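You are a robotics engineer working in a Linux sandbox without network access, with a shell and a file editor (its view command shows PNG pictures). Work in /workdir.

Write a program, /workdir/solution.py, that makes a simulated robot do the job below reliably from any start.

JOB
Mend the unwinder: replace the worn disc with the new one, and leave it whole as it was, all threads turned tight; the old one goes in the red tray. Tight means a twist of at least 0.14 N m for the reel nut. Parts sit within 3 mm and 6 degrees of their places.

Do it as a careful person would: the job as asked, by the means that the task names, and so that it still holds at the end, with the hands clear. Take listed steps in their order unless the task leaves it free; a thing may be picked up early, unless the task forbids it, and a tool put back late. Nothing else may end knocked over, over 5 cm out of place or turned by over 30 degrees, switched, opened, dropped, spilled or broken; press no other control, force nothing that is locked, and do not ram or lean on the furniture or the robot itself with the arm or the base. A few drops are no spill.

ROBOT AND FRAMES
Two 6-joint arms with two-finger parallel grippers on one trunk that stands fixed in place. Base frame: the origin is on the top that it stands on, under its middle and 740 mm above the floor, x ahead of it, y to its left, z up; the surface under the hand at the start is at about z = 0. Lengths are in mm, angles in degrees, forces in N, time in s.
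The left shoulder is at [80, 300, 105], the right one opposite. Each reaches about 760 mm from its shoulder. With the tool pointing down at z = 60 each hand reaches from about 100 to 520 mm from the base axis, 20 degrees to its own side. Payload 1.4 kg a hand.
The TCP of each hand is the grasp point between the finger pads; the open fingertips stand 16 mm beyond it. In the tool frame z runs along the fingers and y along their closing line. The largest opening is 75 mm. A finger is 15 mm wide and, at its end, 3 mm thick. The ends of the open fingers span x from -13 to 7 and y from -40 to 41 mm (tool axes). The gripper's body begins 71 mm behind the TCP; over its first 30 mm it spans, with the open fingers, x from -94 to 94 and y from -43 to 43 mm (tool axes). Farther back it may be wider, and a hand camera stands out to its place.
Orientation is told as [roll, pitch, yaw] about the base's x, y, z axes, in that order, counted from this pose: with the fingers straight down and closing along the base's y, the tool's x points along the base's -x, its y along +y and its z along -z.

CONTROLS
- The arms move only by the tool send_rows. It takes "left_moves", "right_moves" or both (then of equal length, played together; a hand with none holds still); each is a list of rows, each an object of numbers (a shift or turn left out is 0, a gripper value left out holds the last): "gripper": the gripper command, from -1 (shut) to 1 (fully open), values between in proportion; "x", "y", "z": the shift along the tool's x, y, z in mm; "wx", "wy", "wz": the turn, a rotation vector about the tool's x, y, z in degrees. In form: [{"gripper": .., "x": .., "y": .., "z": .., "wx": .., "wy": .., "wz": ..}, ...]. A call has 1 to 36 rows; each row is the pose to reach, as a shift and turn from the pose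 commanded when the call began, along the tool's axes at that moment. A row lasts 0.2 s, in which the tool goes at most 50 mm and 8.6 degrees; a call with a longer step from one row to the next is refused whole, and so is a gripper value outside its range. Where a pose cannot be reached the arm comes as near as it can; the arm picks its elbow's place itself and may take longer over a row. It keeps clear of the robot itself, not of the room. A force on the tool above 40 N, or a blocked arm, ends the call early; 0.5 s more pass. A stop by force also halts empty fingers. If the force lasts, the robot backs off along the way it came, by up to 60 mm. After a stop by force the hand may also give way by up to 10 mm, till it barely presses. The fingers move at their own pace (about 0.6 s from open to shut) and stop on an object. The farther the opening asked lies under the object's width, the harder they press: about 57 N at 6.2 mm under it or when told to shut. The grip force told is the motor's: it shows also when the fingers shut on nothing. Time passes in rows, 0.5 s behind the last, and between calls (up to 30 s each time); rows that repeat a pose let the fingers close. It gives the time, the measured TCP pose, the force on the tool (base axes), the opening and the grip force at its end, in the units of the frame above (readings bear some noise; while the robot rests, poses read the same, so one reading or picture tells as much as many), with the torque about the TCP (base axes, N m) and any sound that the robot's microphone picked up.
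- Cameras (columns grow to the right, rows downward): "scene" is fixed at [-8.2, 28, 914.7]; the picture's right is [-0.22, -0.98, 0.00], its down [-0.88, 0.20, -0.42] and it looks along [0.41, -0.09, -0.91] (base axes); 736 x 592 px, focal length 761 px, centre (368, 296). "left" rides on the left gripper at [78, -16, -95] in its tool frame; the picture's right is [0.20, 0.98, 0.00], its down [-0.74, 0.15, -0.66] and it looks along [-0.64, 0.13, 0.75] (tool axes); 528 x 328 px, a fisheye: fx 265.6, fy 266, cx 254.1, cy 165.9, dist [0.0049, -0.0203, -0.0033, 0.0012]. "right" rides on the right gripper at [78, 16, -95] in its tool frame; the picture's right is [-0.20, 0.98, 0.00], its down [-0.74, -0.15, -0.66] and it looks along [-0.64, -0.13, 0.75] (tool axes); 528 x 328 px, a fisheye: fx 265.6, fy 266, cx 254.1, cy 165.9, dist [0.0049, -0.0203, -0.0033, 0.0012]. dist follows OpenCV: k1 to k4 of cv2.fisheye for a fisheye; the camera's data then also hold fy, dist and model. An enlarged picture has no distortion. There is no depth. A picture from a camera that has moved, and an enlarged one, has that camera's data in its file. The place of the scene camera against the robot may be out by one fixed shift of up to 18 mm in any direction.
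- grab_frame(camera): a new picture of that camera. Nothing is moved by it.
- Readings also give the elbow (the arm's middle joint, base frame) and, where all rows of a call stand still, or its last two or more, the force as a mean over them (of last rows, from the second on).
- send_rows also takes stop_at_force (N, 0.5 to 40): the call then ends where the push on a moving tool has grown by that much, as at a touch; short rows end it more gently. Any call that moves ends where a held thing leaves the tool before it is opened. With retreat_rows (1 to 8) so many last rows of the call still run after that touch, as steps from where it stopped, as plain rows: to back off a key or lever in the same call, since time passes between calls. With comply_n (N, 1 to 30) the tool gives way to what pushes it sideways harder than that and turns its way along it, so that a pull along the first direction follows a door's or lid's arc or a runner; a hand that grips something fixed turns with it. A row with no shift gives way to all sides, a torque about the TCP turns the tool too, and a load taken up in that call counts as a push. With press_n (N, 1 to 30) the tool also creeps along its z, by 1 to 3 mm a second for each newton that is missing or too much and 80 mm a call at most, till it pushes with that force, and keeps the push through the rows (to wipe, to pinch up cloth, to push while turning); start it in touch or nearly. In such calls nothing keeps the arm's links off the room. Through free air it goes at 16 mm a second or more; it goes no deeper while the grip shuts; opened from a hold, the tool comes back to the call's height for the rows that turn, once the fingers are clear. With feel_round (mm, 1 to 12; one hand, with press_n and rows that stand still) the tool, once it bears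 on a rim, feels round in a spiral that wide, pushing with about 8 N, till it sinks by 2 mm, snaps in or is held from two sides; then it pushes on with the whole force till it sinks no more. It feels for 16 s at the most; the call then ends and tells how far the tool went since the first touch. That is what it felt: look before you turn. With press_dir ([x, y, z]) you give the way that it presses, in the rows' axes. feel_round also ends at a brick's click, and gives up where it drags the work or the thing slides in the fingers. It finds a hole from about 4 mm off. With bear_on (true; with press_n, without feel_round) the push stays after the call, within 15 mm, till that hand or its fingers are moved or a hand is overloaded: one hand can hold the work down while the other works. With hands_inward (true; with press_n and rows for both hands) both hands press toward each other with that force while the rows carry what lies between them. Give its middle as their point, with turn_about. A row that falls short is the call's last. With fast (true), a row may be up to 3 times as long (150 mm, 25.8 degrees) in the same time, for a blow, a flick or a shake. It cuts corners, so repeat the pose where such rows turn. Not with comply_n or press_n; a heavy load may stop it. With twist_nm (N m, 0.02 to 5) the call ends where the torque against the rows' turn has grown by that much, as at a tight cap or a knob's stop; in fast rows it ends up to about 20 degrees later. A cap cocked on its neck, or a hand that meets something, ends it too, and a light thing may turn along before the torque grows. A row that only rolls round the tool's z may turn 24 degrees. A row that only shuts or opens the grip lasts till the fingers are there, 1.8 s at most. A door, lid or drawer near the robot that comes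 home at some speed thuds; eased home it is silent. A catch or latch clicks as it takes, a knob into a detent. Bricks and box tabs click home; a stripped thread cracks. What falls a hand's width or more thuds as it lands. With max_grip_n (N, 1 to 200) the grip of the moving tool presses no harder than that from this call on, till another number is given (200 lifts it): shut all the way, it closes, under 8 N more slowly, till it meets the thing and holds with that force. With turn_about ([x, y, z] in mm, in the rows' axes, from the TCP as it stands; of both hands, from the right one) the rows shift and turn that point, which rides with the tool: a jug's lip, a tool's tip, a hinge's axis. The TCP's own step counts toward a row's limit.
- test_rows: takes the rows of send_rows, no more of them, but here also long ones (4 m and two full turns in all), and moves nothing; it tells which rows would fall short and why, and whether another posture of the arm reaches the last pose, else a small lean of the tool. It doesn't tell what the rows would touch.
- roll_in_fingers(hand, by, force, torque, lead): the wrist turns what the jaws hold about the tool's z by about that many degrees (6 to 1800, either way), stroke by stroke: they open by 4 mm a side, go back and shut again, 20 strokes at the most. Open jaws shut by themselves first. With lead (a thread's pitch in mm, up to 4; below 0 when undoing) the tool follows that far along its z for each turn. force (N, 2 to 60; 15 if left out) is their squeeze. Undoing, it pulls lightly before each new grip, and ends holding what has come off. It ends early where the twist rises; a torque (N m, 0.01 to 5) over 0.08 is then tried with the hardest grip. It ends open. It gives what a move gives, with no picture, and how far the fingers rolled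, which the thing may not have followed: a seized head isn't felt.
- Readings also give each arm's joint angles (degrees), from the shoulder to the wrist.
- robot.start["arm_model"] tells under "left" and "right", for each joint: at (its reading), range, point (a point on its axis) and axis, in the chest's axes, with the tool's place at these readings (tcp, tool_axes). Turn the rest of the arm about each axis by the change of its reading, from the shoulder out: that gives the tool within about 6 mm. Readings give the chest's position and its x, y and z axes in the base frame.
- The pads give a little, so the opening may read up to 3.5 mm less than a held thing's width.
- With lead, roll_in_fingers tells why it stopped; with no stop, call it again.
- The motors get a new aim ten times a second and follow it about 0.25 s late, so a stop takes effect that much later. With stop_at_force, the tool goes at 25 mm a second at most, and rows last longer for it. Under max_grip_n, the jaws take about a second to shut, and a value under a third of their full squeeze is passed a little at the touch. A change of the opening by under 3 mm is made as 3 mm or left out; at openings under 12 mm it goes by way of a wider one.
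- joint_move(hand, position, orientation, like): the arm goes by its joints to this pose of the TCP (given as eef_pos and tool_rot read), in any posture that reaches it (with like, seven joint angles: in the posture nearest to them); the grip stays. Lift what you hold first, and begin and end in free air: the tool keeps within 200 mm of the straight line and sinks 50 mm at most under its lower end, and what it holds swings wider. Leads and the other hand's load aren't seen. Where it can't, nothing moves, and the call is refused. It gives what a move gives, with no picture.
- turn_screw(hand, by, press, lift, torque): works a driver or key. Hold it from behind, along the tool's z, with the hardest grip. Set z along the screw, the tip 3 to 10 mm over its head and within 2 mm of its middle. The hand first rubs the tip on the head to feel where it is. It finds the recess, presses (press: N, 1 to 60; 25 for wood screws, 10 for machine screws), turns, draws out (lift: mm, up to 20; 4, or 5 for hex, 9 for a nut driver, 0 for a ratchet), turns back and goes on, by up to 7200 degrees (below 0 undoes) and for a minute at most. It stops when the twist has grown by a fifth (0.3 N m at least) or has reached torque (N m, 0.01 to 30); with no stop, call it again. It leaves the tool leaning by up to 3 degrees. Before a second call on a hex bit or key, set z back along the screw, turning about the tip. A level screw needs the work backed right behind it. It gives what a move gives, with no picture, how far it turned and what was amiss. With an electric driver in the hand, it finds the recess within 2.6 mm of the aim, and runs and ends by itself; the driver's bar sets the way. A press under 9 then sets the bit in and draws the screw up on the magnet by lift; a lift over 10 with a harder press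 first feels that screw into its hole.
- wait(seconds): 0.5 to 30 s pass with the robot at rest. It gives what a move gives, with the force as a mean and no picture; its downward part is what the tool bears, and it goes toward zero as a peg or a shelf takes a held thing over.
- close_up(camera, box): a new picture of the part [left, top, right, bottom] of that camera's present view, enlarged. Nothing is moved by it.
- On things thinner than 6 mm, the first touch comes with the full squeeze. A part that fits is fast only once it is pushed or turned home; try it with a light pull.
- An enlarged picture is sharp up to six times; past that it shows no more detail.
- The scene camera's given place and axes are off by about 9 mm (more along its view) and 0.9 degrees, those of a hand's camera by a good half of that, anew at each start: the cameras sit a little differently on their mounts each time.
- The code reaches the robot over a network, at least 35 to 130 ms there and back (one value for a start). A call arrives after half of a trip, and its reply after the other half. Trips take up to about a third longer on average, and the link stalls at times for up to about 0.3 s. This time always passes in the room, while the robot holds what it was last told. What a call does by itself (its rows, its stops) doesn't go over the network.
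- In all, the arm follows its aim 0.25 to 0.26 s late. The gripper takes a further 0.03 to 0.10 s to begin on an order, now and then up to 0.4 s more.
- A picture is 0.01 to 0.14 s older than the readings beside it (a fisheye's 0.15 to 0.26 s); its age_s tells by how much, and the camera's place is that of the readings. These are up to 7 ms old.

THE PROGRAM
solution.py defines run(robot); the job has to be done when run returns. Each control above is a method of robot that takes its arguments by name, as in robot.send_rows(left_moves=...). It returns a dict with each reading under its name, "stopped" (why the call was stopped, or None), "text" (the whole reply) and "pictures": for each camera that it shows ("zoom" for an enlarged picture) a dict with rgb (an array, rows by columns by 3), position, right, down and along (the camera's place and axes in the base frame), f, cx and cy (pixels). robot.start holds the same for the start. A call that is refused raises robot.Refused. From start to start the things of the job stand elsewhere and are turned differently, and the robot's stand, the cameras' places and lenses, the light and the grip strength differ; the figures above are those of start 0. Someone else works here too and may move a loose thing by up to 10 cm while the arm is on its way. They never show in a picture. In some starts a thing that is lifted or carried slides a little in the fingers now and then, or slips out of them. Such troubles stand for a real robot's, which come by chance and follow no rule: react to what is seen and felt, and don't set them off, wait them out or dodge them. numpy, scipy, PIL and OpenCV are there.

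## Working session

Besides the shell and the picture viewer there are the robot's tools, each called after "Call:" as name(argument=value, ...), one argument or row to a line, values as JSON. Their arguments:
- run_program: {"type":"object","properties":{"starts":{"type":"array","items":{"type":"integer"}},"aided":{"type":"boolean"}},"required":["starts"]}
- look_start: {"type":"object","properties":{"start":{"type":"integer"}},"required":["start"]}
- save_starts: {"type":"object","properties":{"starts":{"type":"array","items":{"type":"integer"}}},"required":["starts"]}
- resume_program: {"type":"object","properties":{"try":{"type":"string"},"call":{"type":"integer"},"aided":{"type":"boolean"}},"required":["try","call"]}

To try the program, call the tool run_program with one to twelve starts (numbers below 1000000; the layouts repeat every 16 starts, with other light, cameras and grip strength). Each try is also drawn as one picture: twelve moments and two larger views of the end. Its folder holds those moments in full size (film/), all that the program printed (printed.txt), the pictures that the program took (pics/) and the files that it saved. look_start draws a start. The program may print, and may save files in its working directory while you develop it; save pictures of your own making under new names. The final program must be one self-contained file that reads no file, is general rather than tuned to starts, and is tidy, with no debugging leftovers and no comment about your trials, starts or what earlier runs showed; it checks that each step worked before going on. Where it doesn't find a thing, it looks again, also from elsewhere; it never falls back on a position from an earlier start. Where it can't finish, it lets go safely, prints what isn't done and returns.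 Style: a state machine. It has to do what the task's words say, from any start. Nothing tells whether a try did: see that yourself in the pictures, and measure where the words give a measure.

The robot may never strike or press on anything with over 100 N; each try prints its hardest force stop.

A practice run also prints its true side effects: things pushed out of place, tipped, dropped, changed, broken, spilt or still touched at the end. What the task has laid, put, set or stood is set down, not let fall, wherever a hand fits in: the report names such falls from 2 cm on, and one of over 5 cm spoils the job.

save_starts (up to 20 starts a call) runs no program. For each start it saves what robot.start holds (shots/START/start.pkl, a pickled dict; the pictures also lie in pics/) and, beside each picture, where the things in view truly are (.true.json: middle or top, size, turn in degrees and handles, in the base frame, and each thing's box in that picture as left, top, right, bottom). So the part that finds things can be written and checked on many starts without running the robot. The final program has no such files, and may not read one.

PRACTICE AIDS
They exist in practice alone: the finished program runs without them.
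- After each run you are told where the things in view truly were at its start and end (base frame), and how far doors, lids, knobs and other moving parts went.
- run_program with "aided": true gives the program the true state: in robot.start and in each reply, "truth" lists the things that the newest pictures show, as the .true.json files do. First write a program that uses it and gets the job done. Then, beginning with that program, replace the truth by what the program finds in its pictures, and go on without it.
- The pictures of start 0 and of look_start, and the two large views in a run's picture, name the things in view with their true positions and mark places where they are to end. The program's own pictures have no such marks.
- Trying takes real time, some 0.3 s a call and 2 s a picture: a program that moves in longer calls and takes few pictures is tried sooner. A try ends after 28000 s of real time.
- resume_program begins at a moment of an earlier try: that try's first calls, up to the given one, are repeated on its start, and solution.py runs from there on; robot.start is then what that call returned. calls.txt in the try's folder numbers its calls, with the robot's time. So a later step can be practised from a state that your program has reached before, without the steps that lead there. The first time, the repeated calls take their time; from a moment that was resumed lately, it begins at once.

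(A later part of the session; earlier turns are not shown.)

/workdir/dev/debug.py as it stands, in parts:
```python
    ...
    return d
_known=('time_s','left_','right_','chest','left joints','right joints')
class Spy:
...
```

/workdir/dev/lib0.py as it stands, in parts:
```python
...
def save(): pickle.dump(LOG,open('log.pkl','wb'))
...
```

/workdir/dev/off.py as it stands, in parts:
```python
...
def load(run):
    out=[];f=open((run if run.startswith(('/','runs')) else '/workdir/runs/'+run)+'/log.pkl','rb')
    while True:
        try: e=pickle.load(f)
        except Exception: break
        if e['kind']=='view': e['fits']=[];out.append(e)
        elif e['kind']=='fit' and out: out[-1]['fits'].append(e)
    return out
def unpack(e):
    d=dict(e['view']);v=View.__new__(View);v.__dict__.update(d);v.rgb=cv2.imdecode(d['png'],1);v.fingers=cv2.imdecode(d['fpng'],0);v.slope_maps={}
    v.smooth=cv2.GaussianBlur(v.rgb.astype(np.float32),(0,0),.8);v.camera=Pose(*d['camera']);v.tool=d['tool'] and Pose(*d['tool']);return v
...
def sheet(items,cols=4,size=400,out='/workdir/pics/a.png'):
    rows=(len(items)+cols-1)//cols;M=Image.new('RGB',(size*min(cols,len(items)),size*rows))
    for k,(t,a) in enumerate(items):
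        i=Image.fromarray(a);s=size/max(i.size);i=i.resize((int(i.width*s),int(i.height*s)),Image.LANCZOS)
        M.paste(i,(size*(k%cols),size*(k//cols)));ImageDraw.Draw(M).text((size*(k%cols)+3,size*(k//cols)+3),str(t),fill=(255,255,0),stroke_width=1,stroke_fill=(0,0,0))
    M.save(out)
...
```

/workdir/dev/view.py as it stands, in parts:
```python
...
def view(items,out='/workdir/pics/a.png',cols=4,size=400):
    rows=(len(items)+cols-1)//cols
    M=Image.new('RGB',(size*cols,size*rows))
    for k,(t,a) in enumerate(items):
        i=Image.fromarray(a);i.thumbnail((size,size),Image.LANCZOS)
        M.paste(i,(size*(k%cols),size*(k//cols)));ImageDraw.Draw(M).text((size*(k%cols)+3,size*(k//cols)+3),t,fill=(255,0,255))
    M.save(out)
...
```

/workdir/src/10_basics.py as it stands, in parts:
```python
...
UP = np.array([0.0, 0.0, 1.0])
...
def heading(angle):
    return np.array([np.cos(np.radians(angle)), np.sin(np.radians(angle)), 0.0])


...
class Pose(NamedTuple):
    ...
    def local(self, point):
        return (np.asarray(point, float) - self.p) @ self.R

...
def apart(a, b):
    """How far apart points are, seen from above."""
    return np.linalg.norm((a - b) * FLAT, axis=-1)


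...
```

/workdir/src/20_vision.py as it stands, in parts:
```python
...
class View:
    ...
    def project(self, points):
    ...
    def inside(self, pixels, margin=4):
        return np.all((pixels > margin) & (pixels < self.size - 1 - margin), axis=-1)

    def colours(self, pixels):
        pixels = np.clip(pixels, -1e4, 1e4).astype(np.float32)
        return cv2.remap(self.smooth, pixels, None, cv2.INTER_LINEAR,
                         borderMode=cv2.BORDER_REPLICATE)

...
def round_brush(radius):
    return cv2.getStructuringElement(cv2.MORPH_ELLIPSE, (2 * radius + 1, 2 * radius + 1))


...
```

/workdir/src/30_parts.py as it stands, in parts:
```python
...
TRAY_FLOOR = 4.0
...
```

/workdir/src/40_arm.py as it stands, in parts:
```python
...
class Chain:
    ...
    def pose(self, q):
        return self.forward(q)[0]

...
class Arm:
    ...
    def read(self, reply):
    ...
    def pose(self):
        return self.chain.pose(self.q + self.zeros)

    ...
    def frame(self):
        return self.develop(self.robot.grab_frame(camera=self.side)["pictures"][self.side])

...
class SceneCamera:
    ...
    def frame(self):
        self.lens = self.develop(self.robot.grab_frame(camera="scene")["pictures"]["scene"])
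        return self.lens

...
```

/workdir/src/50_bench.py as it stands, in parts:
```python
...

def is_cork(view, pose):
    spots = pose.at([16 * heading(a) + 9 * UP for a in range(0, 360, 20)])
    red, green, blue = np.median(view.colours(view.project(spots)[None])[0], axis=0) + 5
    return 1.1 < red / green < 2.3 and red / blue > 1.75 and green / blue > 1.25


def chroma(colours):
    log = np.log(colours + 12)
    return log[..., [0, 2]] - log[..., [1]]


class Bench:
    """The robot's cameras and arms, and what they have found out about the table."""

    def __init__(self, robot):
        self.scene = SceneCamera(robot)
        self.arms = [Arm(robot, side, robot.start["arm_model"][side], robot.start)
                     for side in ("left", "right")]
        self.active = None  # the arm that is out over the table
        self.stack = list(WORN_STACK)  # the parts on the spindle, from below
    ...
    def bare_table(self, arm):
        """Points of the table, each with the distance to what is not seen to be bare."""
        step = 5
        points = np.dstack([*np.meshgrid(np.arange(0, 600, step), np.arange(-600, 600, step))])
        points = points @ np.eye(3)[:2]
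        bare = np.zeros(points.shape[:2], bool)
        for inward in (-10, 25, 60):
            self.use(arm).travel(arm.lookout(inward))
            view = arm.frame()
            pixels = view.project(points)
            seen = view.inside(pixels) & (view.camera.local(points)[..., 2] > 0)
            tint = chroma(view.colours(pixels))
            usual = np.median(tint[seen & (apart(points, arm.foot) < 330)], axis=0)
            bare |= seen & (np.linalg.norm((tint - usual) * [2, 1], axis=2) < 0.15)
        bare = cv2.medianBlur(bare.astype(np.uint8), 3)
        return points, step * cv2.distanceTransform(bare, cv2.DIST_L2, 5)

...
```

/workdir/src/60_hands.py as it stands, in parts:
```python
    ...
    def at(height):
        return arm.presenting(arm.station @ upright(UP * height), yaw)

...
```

```bash
cd /workdir; for r in runs/013*; do echo $r; grep -vE "^\[[0-9]+ [0-9]+s\]   [lr] " $r/log.txt | cut -c1-170 | sed 's/<calibrate<calibrate//'; done
```

```text
runs/013_start14
[0 0s] STATE wake  real 0
[13 10s]   cam False [0. 0. 0.]
[22 16s]   cam True [0.2 0.1 3. ]
[36 27s]   cam False [0. 0. 0.]
[45 32s]   cam True [ 6.7 -0.6 -1.9]
[46 34s] STATE calibrate  real 32
[48 34s]   see search<find_unwinder<calibrate q=0.71 n=485 at [163.2   3.   -5.5] off [-1.3 -2.2 -5.5] [0.2 0.4 0. ]
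[48 34s] FOUND unwinder [162.2   6.6   0. ] 168
[48 34s]   TRUE unwinder base [165.0, 2.0, 59.0] [150.0, 130.0, 118.0] yaw -77.0 tilt 0 [0.0, 119.0]
[50 42s]   see sight q=0.80 n=471 at [172.2  -8.8  -0.6] off [  9.4 -12.9  -0.6] [ -1.4   2.3 144. ]
[50 42s]   cal [ 0.3  0.   0.2 -2.  -1.1  0. ] [168.7   6.    0. ] [ 0. -0.  0.] [-0.  -0.1 -0. ]
[52 47s]   see sight q=0.78 n=445 at [172.6   4.5   0.7] off [ 3.8 -1.5  0.7] [-0. -0.  0.]
[52 47s]   cal [ 0.8  0.2  0.1 -1.8 -0.8  1.4] [168.7   5.6   0. ] [ 0.1 -0.  -0. ] [-0.  -0.3  0.1]
[55 54s]   stick [ 8.2  9.8 10.3 12.1  8.7 10.1]
[57 57s]   see sight q=0.80 n=456 at [168.    5.    0.3] off [-0.6 -0.3  0.3] [-0.3  0.   0. ]
[57 57s]   cal [ 0.5  0.6 -0.3 -2.  -0.9  1.3] [170.5   7.9   0. ] [ 0.1  0.  -0. ] [ 0.  -0.1  0. ]
[59 62s]   see sight q=0.78 n=462 at [171.4   8.3   0.3] off [1.2 0.3 0.3] [0.1 0.2 0.1]
[59 62s]   cal [ 0.5  0.7 -0.3 -1.9 -0.9  1.1] [171.    7.4   0. ] [ 0.3 -0.1 -0.1] [ 0.1 -0.2  0.2]
[61 65s]   see sight q=0.83 n=427 at [170.7   8.2   1. ] off [0.1 0.8 1. ] [-0.   0.3 -0.2]
[61 65s]   cal [ 0.4  0.2  0.3 -2.  -0.8  0.8] [171.1   5.    0. ] [ 0.3 -0.1 -0.2] [-0.  -0.2  0.1]
[64 72s]   see sight q=0.80 n=392 at [146.3 -23.    9. ] off [-15.2 -24.7   8.8] [ -0.6   5.4 149.9]
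[64 72s]   cal [-0.5  0.5  0.5  2.4  1.8 -0. ] [151.6   1.8   0. ] [-0. -0. -0.] [-0.1  0.1 -0. ]
[66 76s]   see sight q=0.83 n=437 at [161.6   1.2  -1.3] off [10.   0.2 -1.3] [-0.7 -0.1  0.1]
[66 76s]   cal [ 0.3  1.9 -1.1  2.5  2.1  2.6] [156.1  -5.2   0. ] [-0.2 -0.  -0. ] [-0.1  0.6 -0.1]
[69 84s]   stick [10.2 10.8 10.8 11.3  8.9 10.4]
[71 87s]   see sight q=0.84 n=455 at [159.1  -7.7  -0.8] off [ 2.6 -1.4 -0.8] [-0.8 -0.3  0.6]
[71 87s]   cal [-0.3  1.  -0.2  2.7  1.9  2.2] [158.8   0.9   0. ] [-0.1  0.  -0.1] [-0.4  0.4 -0.2]
[73 91s]   see sight q=0.83 n=434 at [155.6  -0.1  -0.2] off [-1.7 -0.2 -0.2] [-0.7  1.2  0. ]
[73 91s]   cal [-0.4  1.5 -0.7  2.3  2.3  1.7] [162.1  -2.4   0. ] [-0.2  0.1 -0. ] [-0.2  1.  -0.3]
[75 94s]   see sight q=0.77 n=417 at [161.8  -5.9   2.2] off [ 0.  -1.9  2.2] [-1.3  0.3  0. ]
[75 94s]   cal [-0.4  0.3  0.5  2.4  2.4  0.8] [160.9   3.1   0. ] [-0.1  0.1 -0.1] [ 0.1  0.9 -0.1]
[77 98s]   see calibrate<run<run q=0.64 n=483 at [163.3   3.   -5.5] off [ 2.8 -0.3 -5.5] [ 0.2  0.3 -0. ]
[77 98s] STATE survey  real 86
[79 98s]   see search<find_tray<survey q=0.91 n=104 at [ 264.1 -223.6   26.4] off [-10.8  26.   26.4] [ 1.7  0.5 -0.7]
[79 98s] FOUND red tray [ 272.9 -249.4    0. ] 11
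[79 98s]   TRUE red tray [283.0, -253.0, 15.0] [130.0, 130.0, 30.0] yaw -78.0 tilt 0 [0.0, 30.0]
[81 98s]   see search<find_part<survey q=0.26 n=152 at [ 244.4 -557.5    1.3] off [6.8 4.9 1.3] [ 0.6 -0.9 -0. ]
[82 98s]   see search<find_part<survey q=0.27 n=151 at [199.7 -67.   -3.3] off [  7.1 -14.4 -19.3] [-0.5 -0.8  0. ]
[83 98s]   see search<find_part<survey q=0.27 n=152 at [ 262.4 -502.7   10.1] off [ 12.3 -12.7  -5.9] [ 0.7 -1.   0. ]
[86 105s]   see search<find_part<survey q=0.96 n=149 at [344.5 260.   18.4] off [-3.   4.9  2.4] [ 0.5 -0.3 -0. ]
[86 105s] FOUND new disc [346.8 260.8  16. ] 0
[86 105s]   TRUE new disc [355.0, 251.0, 21.0] [56.0, 53.0, 9.0] yaw 95.0 tilt 0 [16.0, 25.0]
[96 112s] SPOTS {'reel': array([315., 105.]), 'reel hub': array([495., 210.]), 'centring bush': array([435., 390.]), 'reel nut': array([270., 405.])}
[96 112s] END real 104
runs/013_start5
[0 0s] STATE wake  real 0
[13 10s]   cam True [11.7 -1.6 -4.1]
[27 21s]   cam True [ 5.4  7.2 -3.7]
[28 22s] STATE calibrate  real 20
[30 22s]   see search<find_unwinder<calibrate q=0.86 n=529 at [ 368.  -158.1  -18.5] off [  7.5   2.5 -18.5] [-0.5 -0.4 -1.2]
[30 22s] FOUND unwinder [ 360.5 -160.8   -0. ] 107
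[30 22s]   TRUE unwinder base [351.0, -148.0, 59.0] [150.0, 130.0, 118.0] yaw -73.0 tilt 0 [0.0, 119.0]
[32 31s]   see sight q=0.85 n=506 at [ 346.9 -147.4   -2.8] off [-12.2  13.2  -2.8] [0.1 1.1 0.1]
[32 31s]   cal [ 0.   0.3 -0.2 -0.9  0.9 -0. ] [ 354.6 -150.4    0. ] [-0. -0.  0.] [-0. -0.  0.]
[34 37s]   see sight q=0.90 n=451 at [ 356.9 -148.9    0.2] off [2.2 2.  0.2] [-0.4 -0.1 -0.3]
[34 37s]   cal [ 0.3  0.3 -0.3 -0.5  1.   0.6] [ 354.4 -148.3    0. ] [ 0.1 -0.   0. ] [-0.1 -0.2 -0. ]
[37 44s]   stick [ 6.6 11.   9.3 11.5  8.8  8.1]
[39 48s]   see sight q=0.91 n=294 at [ 355.7 -148.6    0.3] off [ 0.8 -0.1  0.3] [-0.2 -0.4 -0.2]
[39 48s]   cal [ 0.2  0.4 -0.4 -0.5  0.3  0.5] [ 354.3 -149.4    0. ] [ 0.1 -0.2  0. ] [-0.7  0.  -0.1]
[41 52s]   see sight q=0.89 n=437 at [ 351.5 -149.3   -0.4] off [-1.6  0.6 -0.4] [-0.4  1.  -0. ]
[41 52s]   cal [ 0.2  0.6 -0.7 -0.7  0.6  0.3] [ 356.  -149.7    0. ] [-0.1  0.1  0.1] [-0.6  0.4 -0.3]
[43 56s]   see sight q=0.90 n=428 at [ 354.3 -152.2    0.8] off [-1.4 -1.5  0.8] [-0.8  0.2 -0.5]
[43 56s]   cal [ 0.2  0.6 -0.8 -0.6  0.6  0.1] [ 355.6 -149.7    0. ] [-0.   0.1  0. ] [-0.5  0.3 -0.3]
[46 63s]   see sight q=0.87 n=382 at [ 347.8 -134.6    2.7] off [-12.5  23.6   2.6] [ 1.9 -1.2 73. ]
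[46 63s]   cal [-0.6  0.2  0.   0.5  1.9 -0. ] [ 350.5 -149.3    0. ] [-0.  0. -0.] [0.1 0.  0. ]
[48 68s]   see sight q=0.81 n=454 at [ 356.4 -151.8    0.5] off [ 5.1 -2.8  0.5] [ 0.2 -0.6 -0.4]
[48 68s]   cal [-0.2  1.1 -0.9  0.8  1.9  1.6] [ 354.1 -148.4    0. ] [-0.   0.1 -0.1] [ 0.1 -0.   0. ]
[51 75s]   stick [ 7.1 10.6 10.3 10.   7.  10.6]
[53 78s]   see sight q=0.78 n=457 at [ 355.  -147.3   -0.5] off [ 0.6  0.6 -0.5] [ 0.5 -0.2  0.3]
[53 78s]   cal [-0.3  0.8 -0.6  0.9  2.6  1.8] [ 354.  -151.6    0. ] [-0.  -0.1 -0.1] [-0.4  0.  -0. ]
[55 83s]   see sight q=0.84 n=457 at [ 355.7 -152.4    0.1] off [ 1.4 -0.7  0.1] [-0.1 -0.3 -0. ]
[55 83s]   cal [-0.4  1.  -0.8  1.2  2.4  1.6] [ 354.1 -152.     0. ] [ 0.1 -0.1 -0.2] [-0.1 -0.1  0.1]
[57 87s]   see sight q=0.85 n=424 at [ 354.5 -150.9    1.9] off [0.5 0.9 1.9] [0.1 0.  0. ]
[57 87s]   cal [-0.5 -0.   0.3  1.1  2.4  1.4] [ 350.2 -154.2    0. ] [ 0.2 -0.1 -0.3] [-0.2 -0.1  0.1]
[59 90s]   see calibrate<run<run q=0.80 n=506 at [ 368.2 -157.8  -18.7] off [ 17.5  -3.2 -18.7] [-0.3 -0.5  0.1]
[59 90s] STATE survey  real 77
[61 90s]   see search<find_tray<survey q=0.48 n=104 at [359.7  73.8  -0.4] off [-0.2 -1.2 -0.4] [-0.1  0.2 -0.8]
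[62 90s]   see search<find_tray<survey q=0.42 n=104 at [344.6  51.5  -8.9] off [ 4.7  1.5 -8.9] [-0.1  0.2 -0.7]
[63 90s]   see search<find_tray<survey q=0.47 n=104 at [601.2 403.2  -4. ] off [ 1.2  3.2 -4. ] [-0.2  0.   0.2]
[66 96s]   see search<find_tray<survey q=0.51 n=65 at [ 301.1 -409.     2.8] off [1.4 1.6 2.8] [-2.1  1.1  3.6]
[67 96s]   see search<find_tray<survey q=0.38 n=103 at [371.4  44.2  -0.1] off [ 1.6 -1.  -0.1] [ 0.7  0.7 -1.4]
[68 96s]   see search<find_tray<survey q=0.41 n=96 at [330.1  71.4   1.5] off [0.3 1.2 1.5] [ 0.6  0.8 -1.6]
[71 100s]   see search<find_tray<survey q=0.86 n=104 at [ 299.2 -411.8    6. ] off [-6.   8.3  6. ] [-0.1 -0.7 -2.3]
[71 100s] FOUND red tray [ 302.3 -416.     0. ] 70
[71 100s]   TRUE red tray [311.0, -410.0, 15.0] [130.0, 130.0, 30.0] yaw -110.0 tilt 0 [0.0, 30.0]
[73 100s]   see search<find_part<survey q=0.97 n=151 at [361.1  72.2   4.3] off [-3.9 -2.8  4.3] [-0.2 -0.4  0. ]
[73 100s] FOUND new disc [362.9  73.6   0. ] 0
[73 100s]   TRUE new disc [358.0, 78.0, 21.0] [56.0, 53.0, 9.0] yaw 101.0 tilt 0 [16.0, 25.0]
[83 108s] SPOTS {'reel': array([210., -30.]), 'reel hub': array([135.,  75.]), 'centring bush': array([ 210., -570.]), 'reel nut': array([ 300., -600.])}
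[83 108s] END real 103
runs/013_start8
[0 0s] STATE wake  real 0
[1 1s]   TEXT wait ['head pan, tilt: [-17.8, 50.7]'] None
[3 2s]   TEXT joint_move ['head pan, tilt: [-17.8, 50.7]'] None
[4 4s]   TEXT send_rows ['head pan, tilt: [-17.8, 50.7]'] None
[5 6s]   TEXT send_rows ['head pan, tilt: [-17.8, 50.7]'] None
[6 7s]   TEXT send_rows ['head pan, tilt: [-17.8, 50.7]'] None
[8 8s]   TEXT send_rows ['head pan, tilt: [-17.8, 50.7]'] None
[10 9s]   TEXT send_rows ['head pan, tilt: [-17.8, 50.7]'] None
[12 10s]   TEXT send_rows ['head pan, tilt: [-17.8, 50.7]'] None
[13 10s]   cam False [0. 0. 0.]
[14 12s]   TEXT send_rows ['head pan, tilt: [-17.8, 50.7]'] None
[15 14s]   TEXT send_rows ['head pan, tilt: [-17.8, 50.7]'] None
[17 15s]   TEXT send_rows ['head pan, tilt: [-17.8, 50.7]'] None
[19 16s]   TEXT send_rows ['head pan, tilt: [-17.8, 50.7]'] None
[21 17s]   TEXT send_rows ['head pan, tilt: [-17.8, 50.7]'] None
[22 17s]   cam False [0. 0. 0.]
[23 19s]   TEXT send_rows ['head pan, tilt: [-17.8, 50.7]'] None
[24 20s]   TEXT send_rows ['head pan, tilt: [-17.8, 50.7]'] None
[26 21s]   TEXT send_rows ['head pan, tilt: [-17.8, 50.7]'] None
[28 22s]   TEXT send_rows ['head pan, tilt: [-17.8, 50.7]'] None
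[30 24s]   TEXT send_rows ['head pan, tilt: [-17.8, 50.7]'] None
[31 24s]   cam True [ 2.9  5.2 -1.6]
[32 27s]   TEXT send_rows ['head pan, tilt: [-17.8, 50.7]'] None
[33 28s]   TEXT wait ['head pan, tilt: [-17.8, 50.7]'] None
[35 29s]   TEXT joint_move ['head pan, tilt: [-17.8, 50.7]'] None
[36 30s]   TEXT send_rows ['head pan, tilt: [-17.8, 50.7]'] None
[37 32s]   TEXT send_rows ['head pan, tilt: [-17.8, 50.7]'] None
[38 34s]   TEXT send_rows ['head pan, tilt: [-17.8, 50.7]'] None
[40 35s]   TEXT send_rows ['head pan, tilt: [-17.8, 50.7]'] None
[42 36s]   TEXT send_rows ['head pan, tilt: [-17.8, 50.7]'] None
[44 37s]   TEXT send_rows ['head pan, tilt: [-17.8, 50.7]'] None
[45 37s]   cam True [3.3 2.1 3.6]
[46 38s]   TEXT send_rows ['head pan, tilt: [-17.8, 50.7]'] None
[46 38s] STATE calibrate  real 34
[48 38s]   see search<find_unwinder<calibrate q=0.82 n=488 at [ 215.7 -150.3  -11.7] off [  5.6  -4.6 -11.7] [-0.6 -0.1 -0.1]
[48 38s] FOUND unwinder [ 210.4 -148.1    0. ] 24
[48 38s]   TRUE unwinder base [224.0, -139.0, 59.0] [150.0, 130.0, 118.0] yaw -163.0 tilt 0 [0.0, 119.0]
[49 48s]   TEXT send_rows ['head pan, tilt: [-17.8, 50.7]'] None
[50 48s]   see sight q=0.85 n=512 at [ 221.8 -144.3    4.8] off [12.4  5.4  4.8] [  1.1   2.  173.3]
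[50 48s]   cal [ 0.7  0.3  0.1  0.6  1.1 -0.1] [ 220.8 -139.4    0. ] [-0. -0. -0.] [-0.1  0.   0. ]
[51 54s]   TEXT send_rows ['head pan, tilt: [-17.8, 50.7]'] None
[52 54s]   see sight q=0.90 n=467 at [ 221.  -141.2    3.4] off [ 0.5 -1.2  3.4] [-0.4  0.2  0.5]
[52 54s]   cal [ 0.8  1.4 -1.1  0.8  1.3 -0.1] [ 221.7 -143.4    0. ] [ 0. -0. -0.] [-0.1 -0.1  0. ]
[53 56s]   TEXT send_rows ['head pan, tilt: [-17.8, 50.7]'] None
[54 59s]   TEXT send_rows ['head pan, tilt: [-17.8, 50.7]'] None
[55 61s]   TEXT send_rows ['head pan, tilt: [-17.8, 50.7]'] None
[55 61s]   stick [ 7.7 11.5 12.3 12.6 11.   9.5]
[56 64s]   TEXT send_rows ['head pan, tilt: [-17.8, 50.7]'] None
[57 64s]   see sight q=0.87 n=432 at [ 222.1 -143.4   -0. ] off [ 0.5  0.1 -0. ] [-0.1  0.1 -0.6]
[57 64s]   cal [ 1.   1.4 -1.1  0.9  1.1 -0.1] [ 220.1 -143.3    0. ] [ 0.1 -0.  -0. ] [-0.2 -0.2 -0. ]
[58 69s]   TEXT send_rows ['head pan, tilt: [-17.8, 50.7]'] None
[59 69s]   see sight q=0.90 n=464 at [ 218.  -143.5   -0.5] off [-1.9 -0.3 -0.5] [0.  0.2 0.6]
[59 69s]   cal [ 0.8  1.4 -1.1  0.9  1.3 -0.2] [ 221.3 -142.7    0. ] [ 0.3 -0.  -0.1] [-0.1 -0.1 -0. ]
[60 73s]   TEXT send_rows ['head pan, tilt: [-17.8, 50.7]'] None
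[61 73s]   see sight q=0.86 n=417 at [ 220.2 -145.4    1.4] off [-0.5 -2.3  1.4] [-0.3  0.5  0.7]
[61 73s]   cal [ 0.8  1.2 -0.7  0.8  1.3 -0.4] [ 221.5 -141.6    0. ] [ 0.4 -0.  -0.4] [-0.1 -0.2  0. ]
[62 78s]   TEXT send_rows ['head pan, tilt: [-17.8, 50.7]'] None
[63 81s]   TEXT send_rows ['head pan, tilt: [-17.8, 50.7]'] None
[64 81s]   see sight q=0.84 n=495 at [ 226.7 -137.     0.8] off [14.8 11.2  0.8] [ 0.  -1.2 -3.7]
[64 81s]   cal [-0.  -0.2  0.4  0.6 -0.9 -0. ] [ 218.5 -138.1    0. ] [ 0. -0. -0.] [-0. -0. -0.]
[65 84s]   TEXT send_rows ['head pan, tilt: [-17.8, 50.7]'] None
[66 84s]   see sight q=0.86 n=437 at [ 223.4 -141.1   -1.6] off [ 4.2 -2.  -1.6] [-0.8 -0.6 -0.7]
[66 84s]   cal [ 0.7  1.  -0.7  0.4 -0.9  2.9] [ 220.8 -131.1    0. ] [-0.  -0.  -0.1] [-0.   0.   0.1]
[67 86s]   TEXT send_rows ['head pan, tilt: [-17.8, 50.7]'] None
[68 89s]   TEXT send_rows ['head pan, tilt: [-17.8, 50.7]'] None
[69 92s]   TEXT send_rows ['head pan, tilt: [-17.8, 50.7]'] None
[69 92s]   stick [ 9.1  9.5 10.7 12.1  8.4 10.4]
[70 95s]   TEXT send_rows ['head pan, tilt: [-17.8, 50.7]'] None
[71 95s]   see sight q=0.86 n=456 at [ 222.4 -132.1   -0.2] off [ 1.6 -0.8 -0.2] [-0.2  0.1 -0.6]
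[71 95s]   cal [ 0.1  0.9 -0.6  0.4 -1.1  2.9] [ 222.7 -132.3    0. ] [-0.2  0.1 -0. ] [ 0.2 -0.   0.1]
[72 100s]   TEXT send_rows ['head pan, tilt: [-17.8, 50.7]'] None
[73 100s]   see sight q=0.86 n=442 at [ 222.8 -131.9   -0.1] off [ 0.3  0.3 -0.1] [ 0.1  0.2 -0.8]
[73 100s]   cal [-0.1  1.  -0.7  0.4 -0.9  2.7] [ 224.3 -133.1    0. ] [-0.1 -0.1 -0.1] [ 0.1 -0.1  0.2]
[74 103s]   TEXT send_rows ['head pan, tilt: [-17.8, 50.7]'] None
[75 103s]   see sight q=0.87 n=417 at [ 223.8 -133.1    1.5] off [-0.3 -0.2  1.5] [ 0.2  0.2 -0. ]
[75 103s]   cal [-0.1  0.4 -0.2  0.4 -0.9  2.3] [ 222.7 -135.3    0. ] [-0.1 -0.1 -0.1] [-0.1 -0.   0.1]
[76 107s]   TEXT send_rows ['head pan, tilt: [-17.8, 50.7]'] None
[77 107s]   see calibrate<run<run q=0.88 n=485 at [ 215.6 -150.3  -11.7] off [ -7.1 -14.3 -11.7] [-0.6 -0.   0.5]
[77 107s] STATE survey  real 92
[79 107s]   see search<find_tray<survey q=0.85 n=104 at [ 350.3 -447.8   16. ] off [-14.6  12.1  16. ] [0.4 0.2 1.6]
[79 107s] FOUND red tray [ 361.2 -459.3    0. ] 26
[79 107s]   TRUE red tray [360.0, -469.0, 15.0] [130.0, 130.0, 30.0] yaw -65.0 tilt 0 [0.0, 30.0]
[81 107s]   see search<find_part<survey q=0.95 n=150 at [316.4  67.5   5.8] off [-6.1  0.1  5.8] [-0.5 -0.2 -0. ]
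[81 107s] FOUND new disc [320.   68.3   0. ] 0
[81 107s]   TRUE new disc [317.0, 64.0, 21.0] [56.0, 53.0, 9.0] yaw 83.0 tilt 0 [16.0, 25.0]
[82 112s]   TEXT send_rows ['head pan, tilt: [-17.8, 50.7]'] None
[84 114s]   TEXT send_rows ['head pan, tilt: [-17.8, 50.7]'] None
[86 116s]   TEXT send_rows ['head pan, tilt: [-17.8, 50.7]'] None
[91 116s] SPOTS {'reel': array([ 360., -255.]), 'reel hub': array([150.,  90.]), 'centring bush': array([ 210., -555.]), 'reel nut': array([ 465., -105.])}
[91 116s] END real 106
```

```bash
cd /workdir && sed -i "s/_known=('time_s',/_known=('head pan','time_s',/" dev/debug.py && cat > dev/s5.py <<'E'
exec(open('/workdir/dev/ba.py').read())
it=[]
for r in sys.argv[1:]:
    it+=[(e['call'],unpack(e).rgb) for e in load(r) if 'bare' in e['tag']]+[(r,cv2.imread(r+'/bare.png'))]
sheet(it,4,400)
E
python3 dev/s5.py runs/013_start{5,8,14}
```

```text
(no output)
```

View /workdir/pics/a.png

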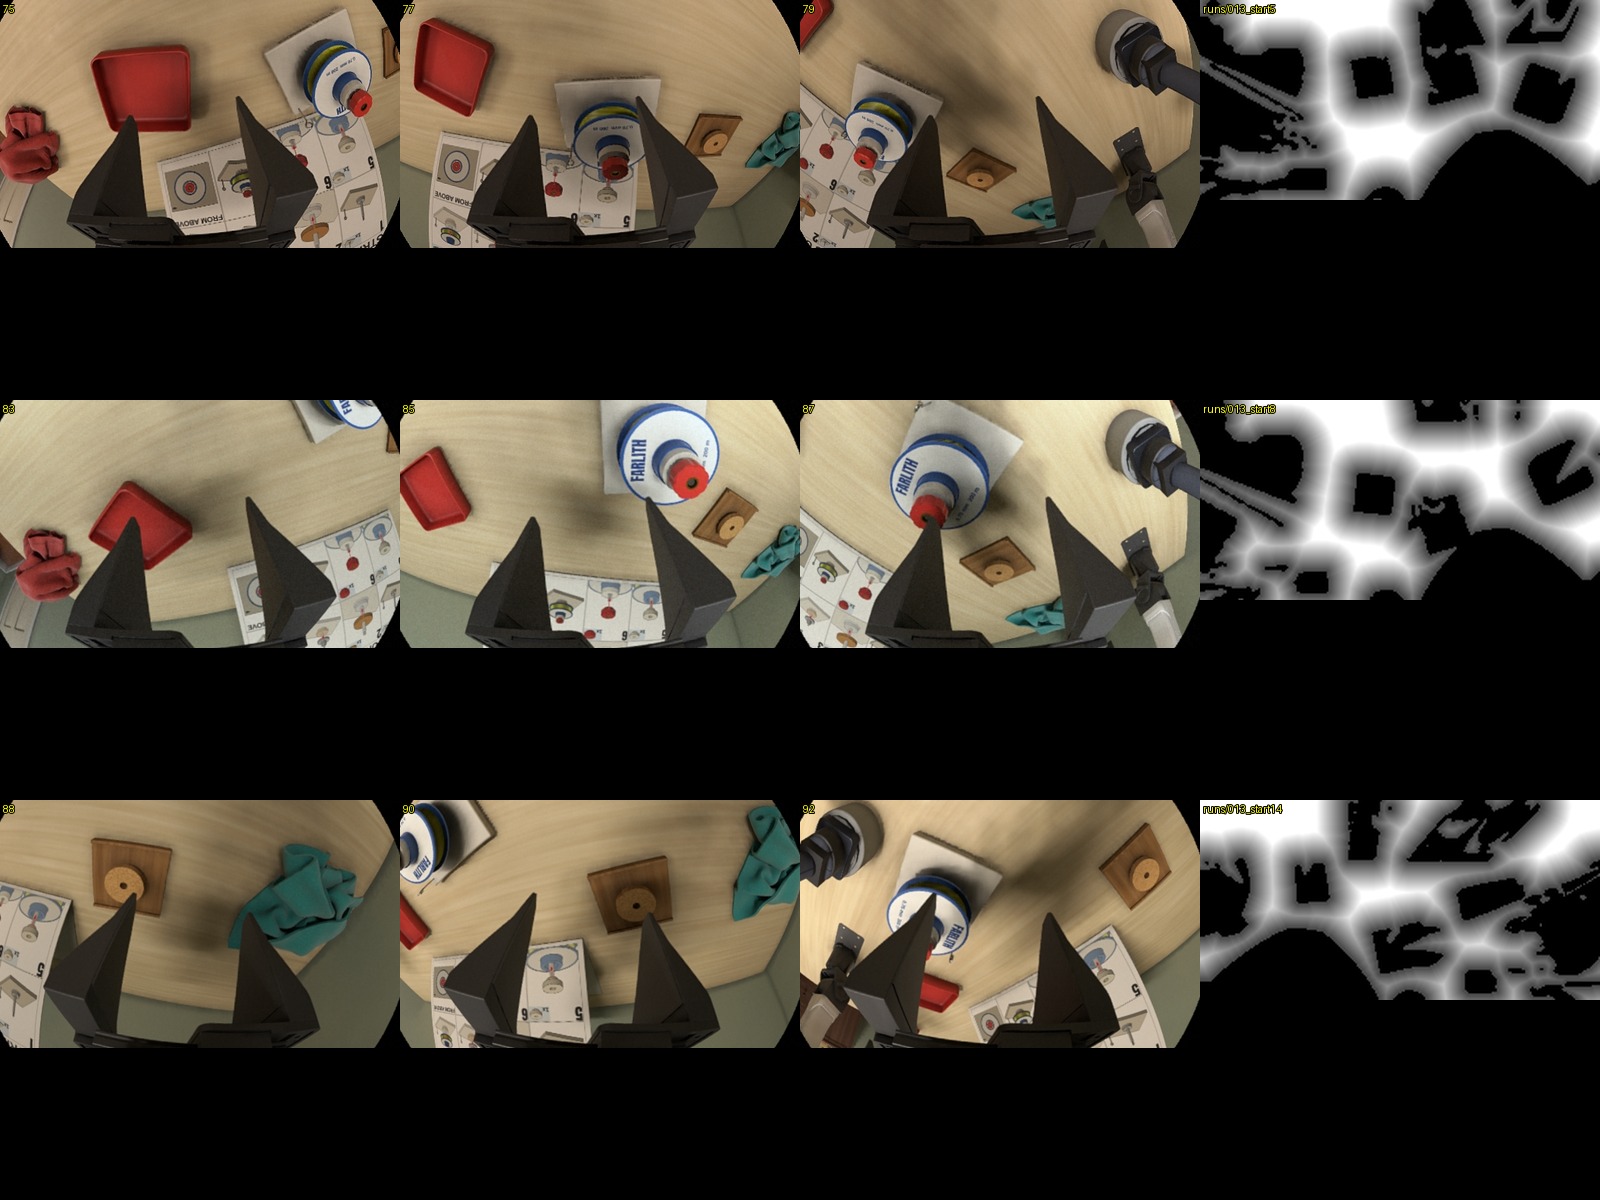

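```bash
cd /workdir && python3 - <<'E'
s=open('src/50_bench.py').read()
a=s.index('def chroma(');b=s.index('class Bench')
s=s[:a]+'''def is_red(view, pose):
    red, green, _ = colour_round(view, pose, 42, TRAY_FLOOR)
    return red / green > 2


def seen_bare(view, points, near):
    """Which points of a grid on the table show its own hue; most of the near ones do."""
    pixels = view.project(points)
    seen = view.inside(pixels) & (view.camera.local(points)[..., 2] > 0)
    seen[seen] = view.fingers[pixels[seen, 1].astype(int), pixels[seen, 0].astype(int)] == 0
    log = np.log(view.colours(pixels) + 1)
    hue = (log[..., [0, 2]] - log[..., [1]]) * [1.6, 1]
    alike = seen & (np.linalg.norm(hue - np.median(hue[seen & near], axis=0), axis=2) < 0.13)
    alike = cv2.medianBlur(alike.astype(np.uint8), 3)
    _, patches = cv2.connectedComponents(cv2.morphologyEx(alike, cv2.MORPH_OPEN, round_brush(2)))
    return np.isin(patches, patches[near]) & (patches > 0)


'''+s[b:]
a=s.index('def is_cork(');b=s.index('def is_red')
s=s[:a]+'''def colour_round(view, pose, radius, z):
    spots = pose.at([radius * heading(a) + z * UP for a in range(0, 360, 20)])
    return np.median(view.colours(view.project(spots)[None])[0], axis=0) + 5


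def is_cork(view, pose):
    red, green, blue = colour_round(view, pose, 16, 9)
    return 1.1 < red / green < 2.3 and red / blue > 1.75 and green / blue > 1.25


'''+s[b:]
a=s.index('            view = arm.frame()\n            pixels');b=s.index('        return points, step')
s=s[:a]+'''            bare |= seen_bare(arm.frame(), points, apart(points, arm.foot) < 330)
        bare = bare.astype(np.uint8)
'''+s[b:]
open('src/50_bench.py','w').write(s)
E
cat > dev/s5.py <<'E'
exec(open('/workdir/dev/ba.py').read())
it=[];P=np.dstack([*np.meshgrid(np.arange(0,600,5),np.arange(-600,600,5))])@np.eye(3)[:2]
for r in sys.argv[1:]:
    E=[e for e in load(r) if 'bare' in e['tag']][:3]
    m=np.dstack([seen_bare(unpack(e),P,apart(P,np.array([60,300 if e['side']=='left' else -300,0]))<330) for e in E])
    it.append(np.ascontiguousarray((m*155+100*m.any(2)[...,None]).astype(np.uint8).transpose(1,0,2)[::-1,::-1]))
it+=[0*it[0]]*(-len(it)%3)
Image.fromarray(np.vstack([np.hstack(it[i:i+3]) for i in range(0,len(it),3)]).repeat(2,0).repeat(2,1)).save('pics/a.png')
E
python3 dev/s5.py runs/013_start{5,8,14}
```

```text
(no output)
```

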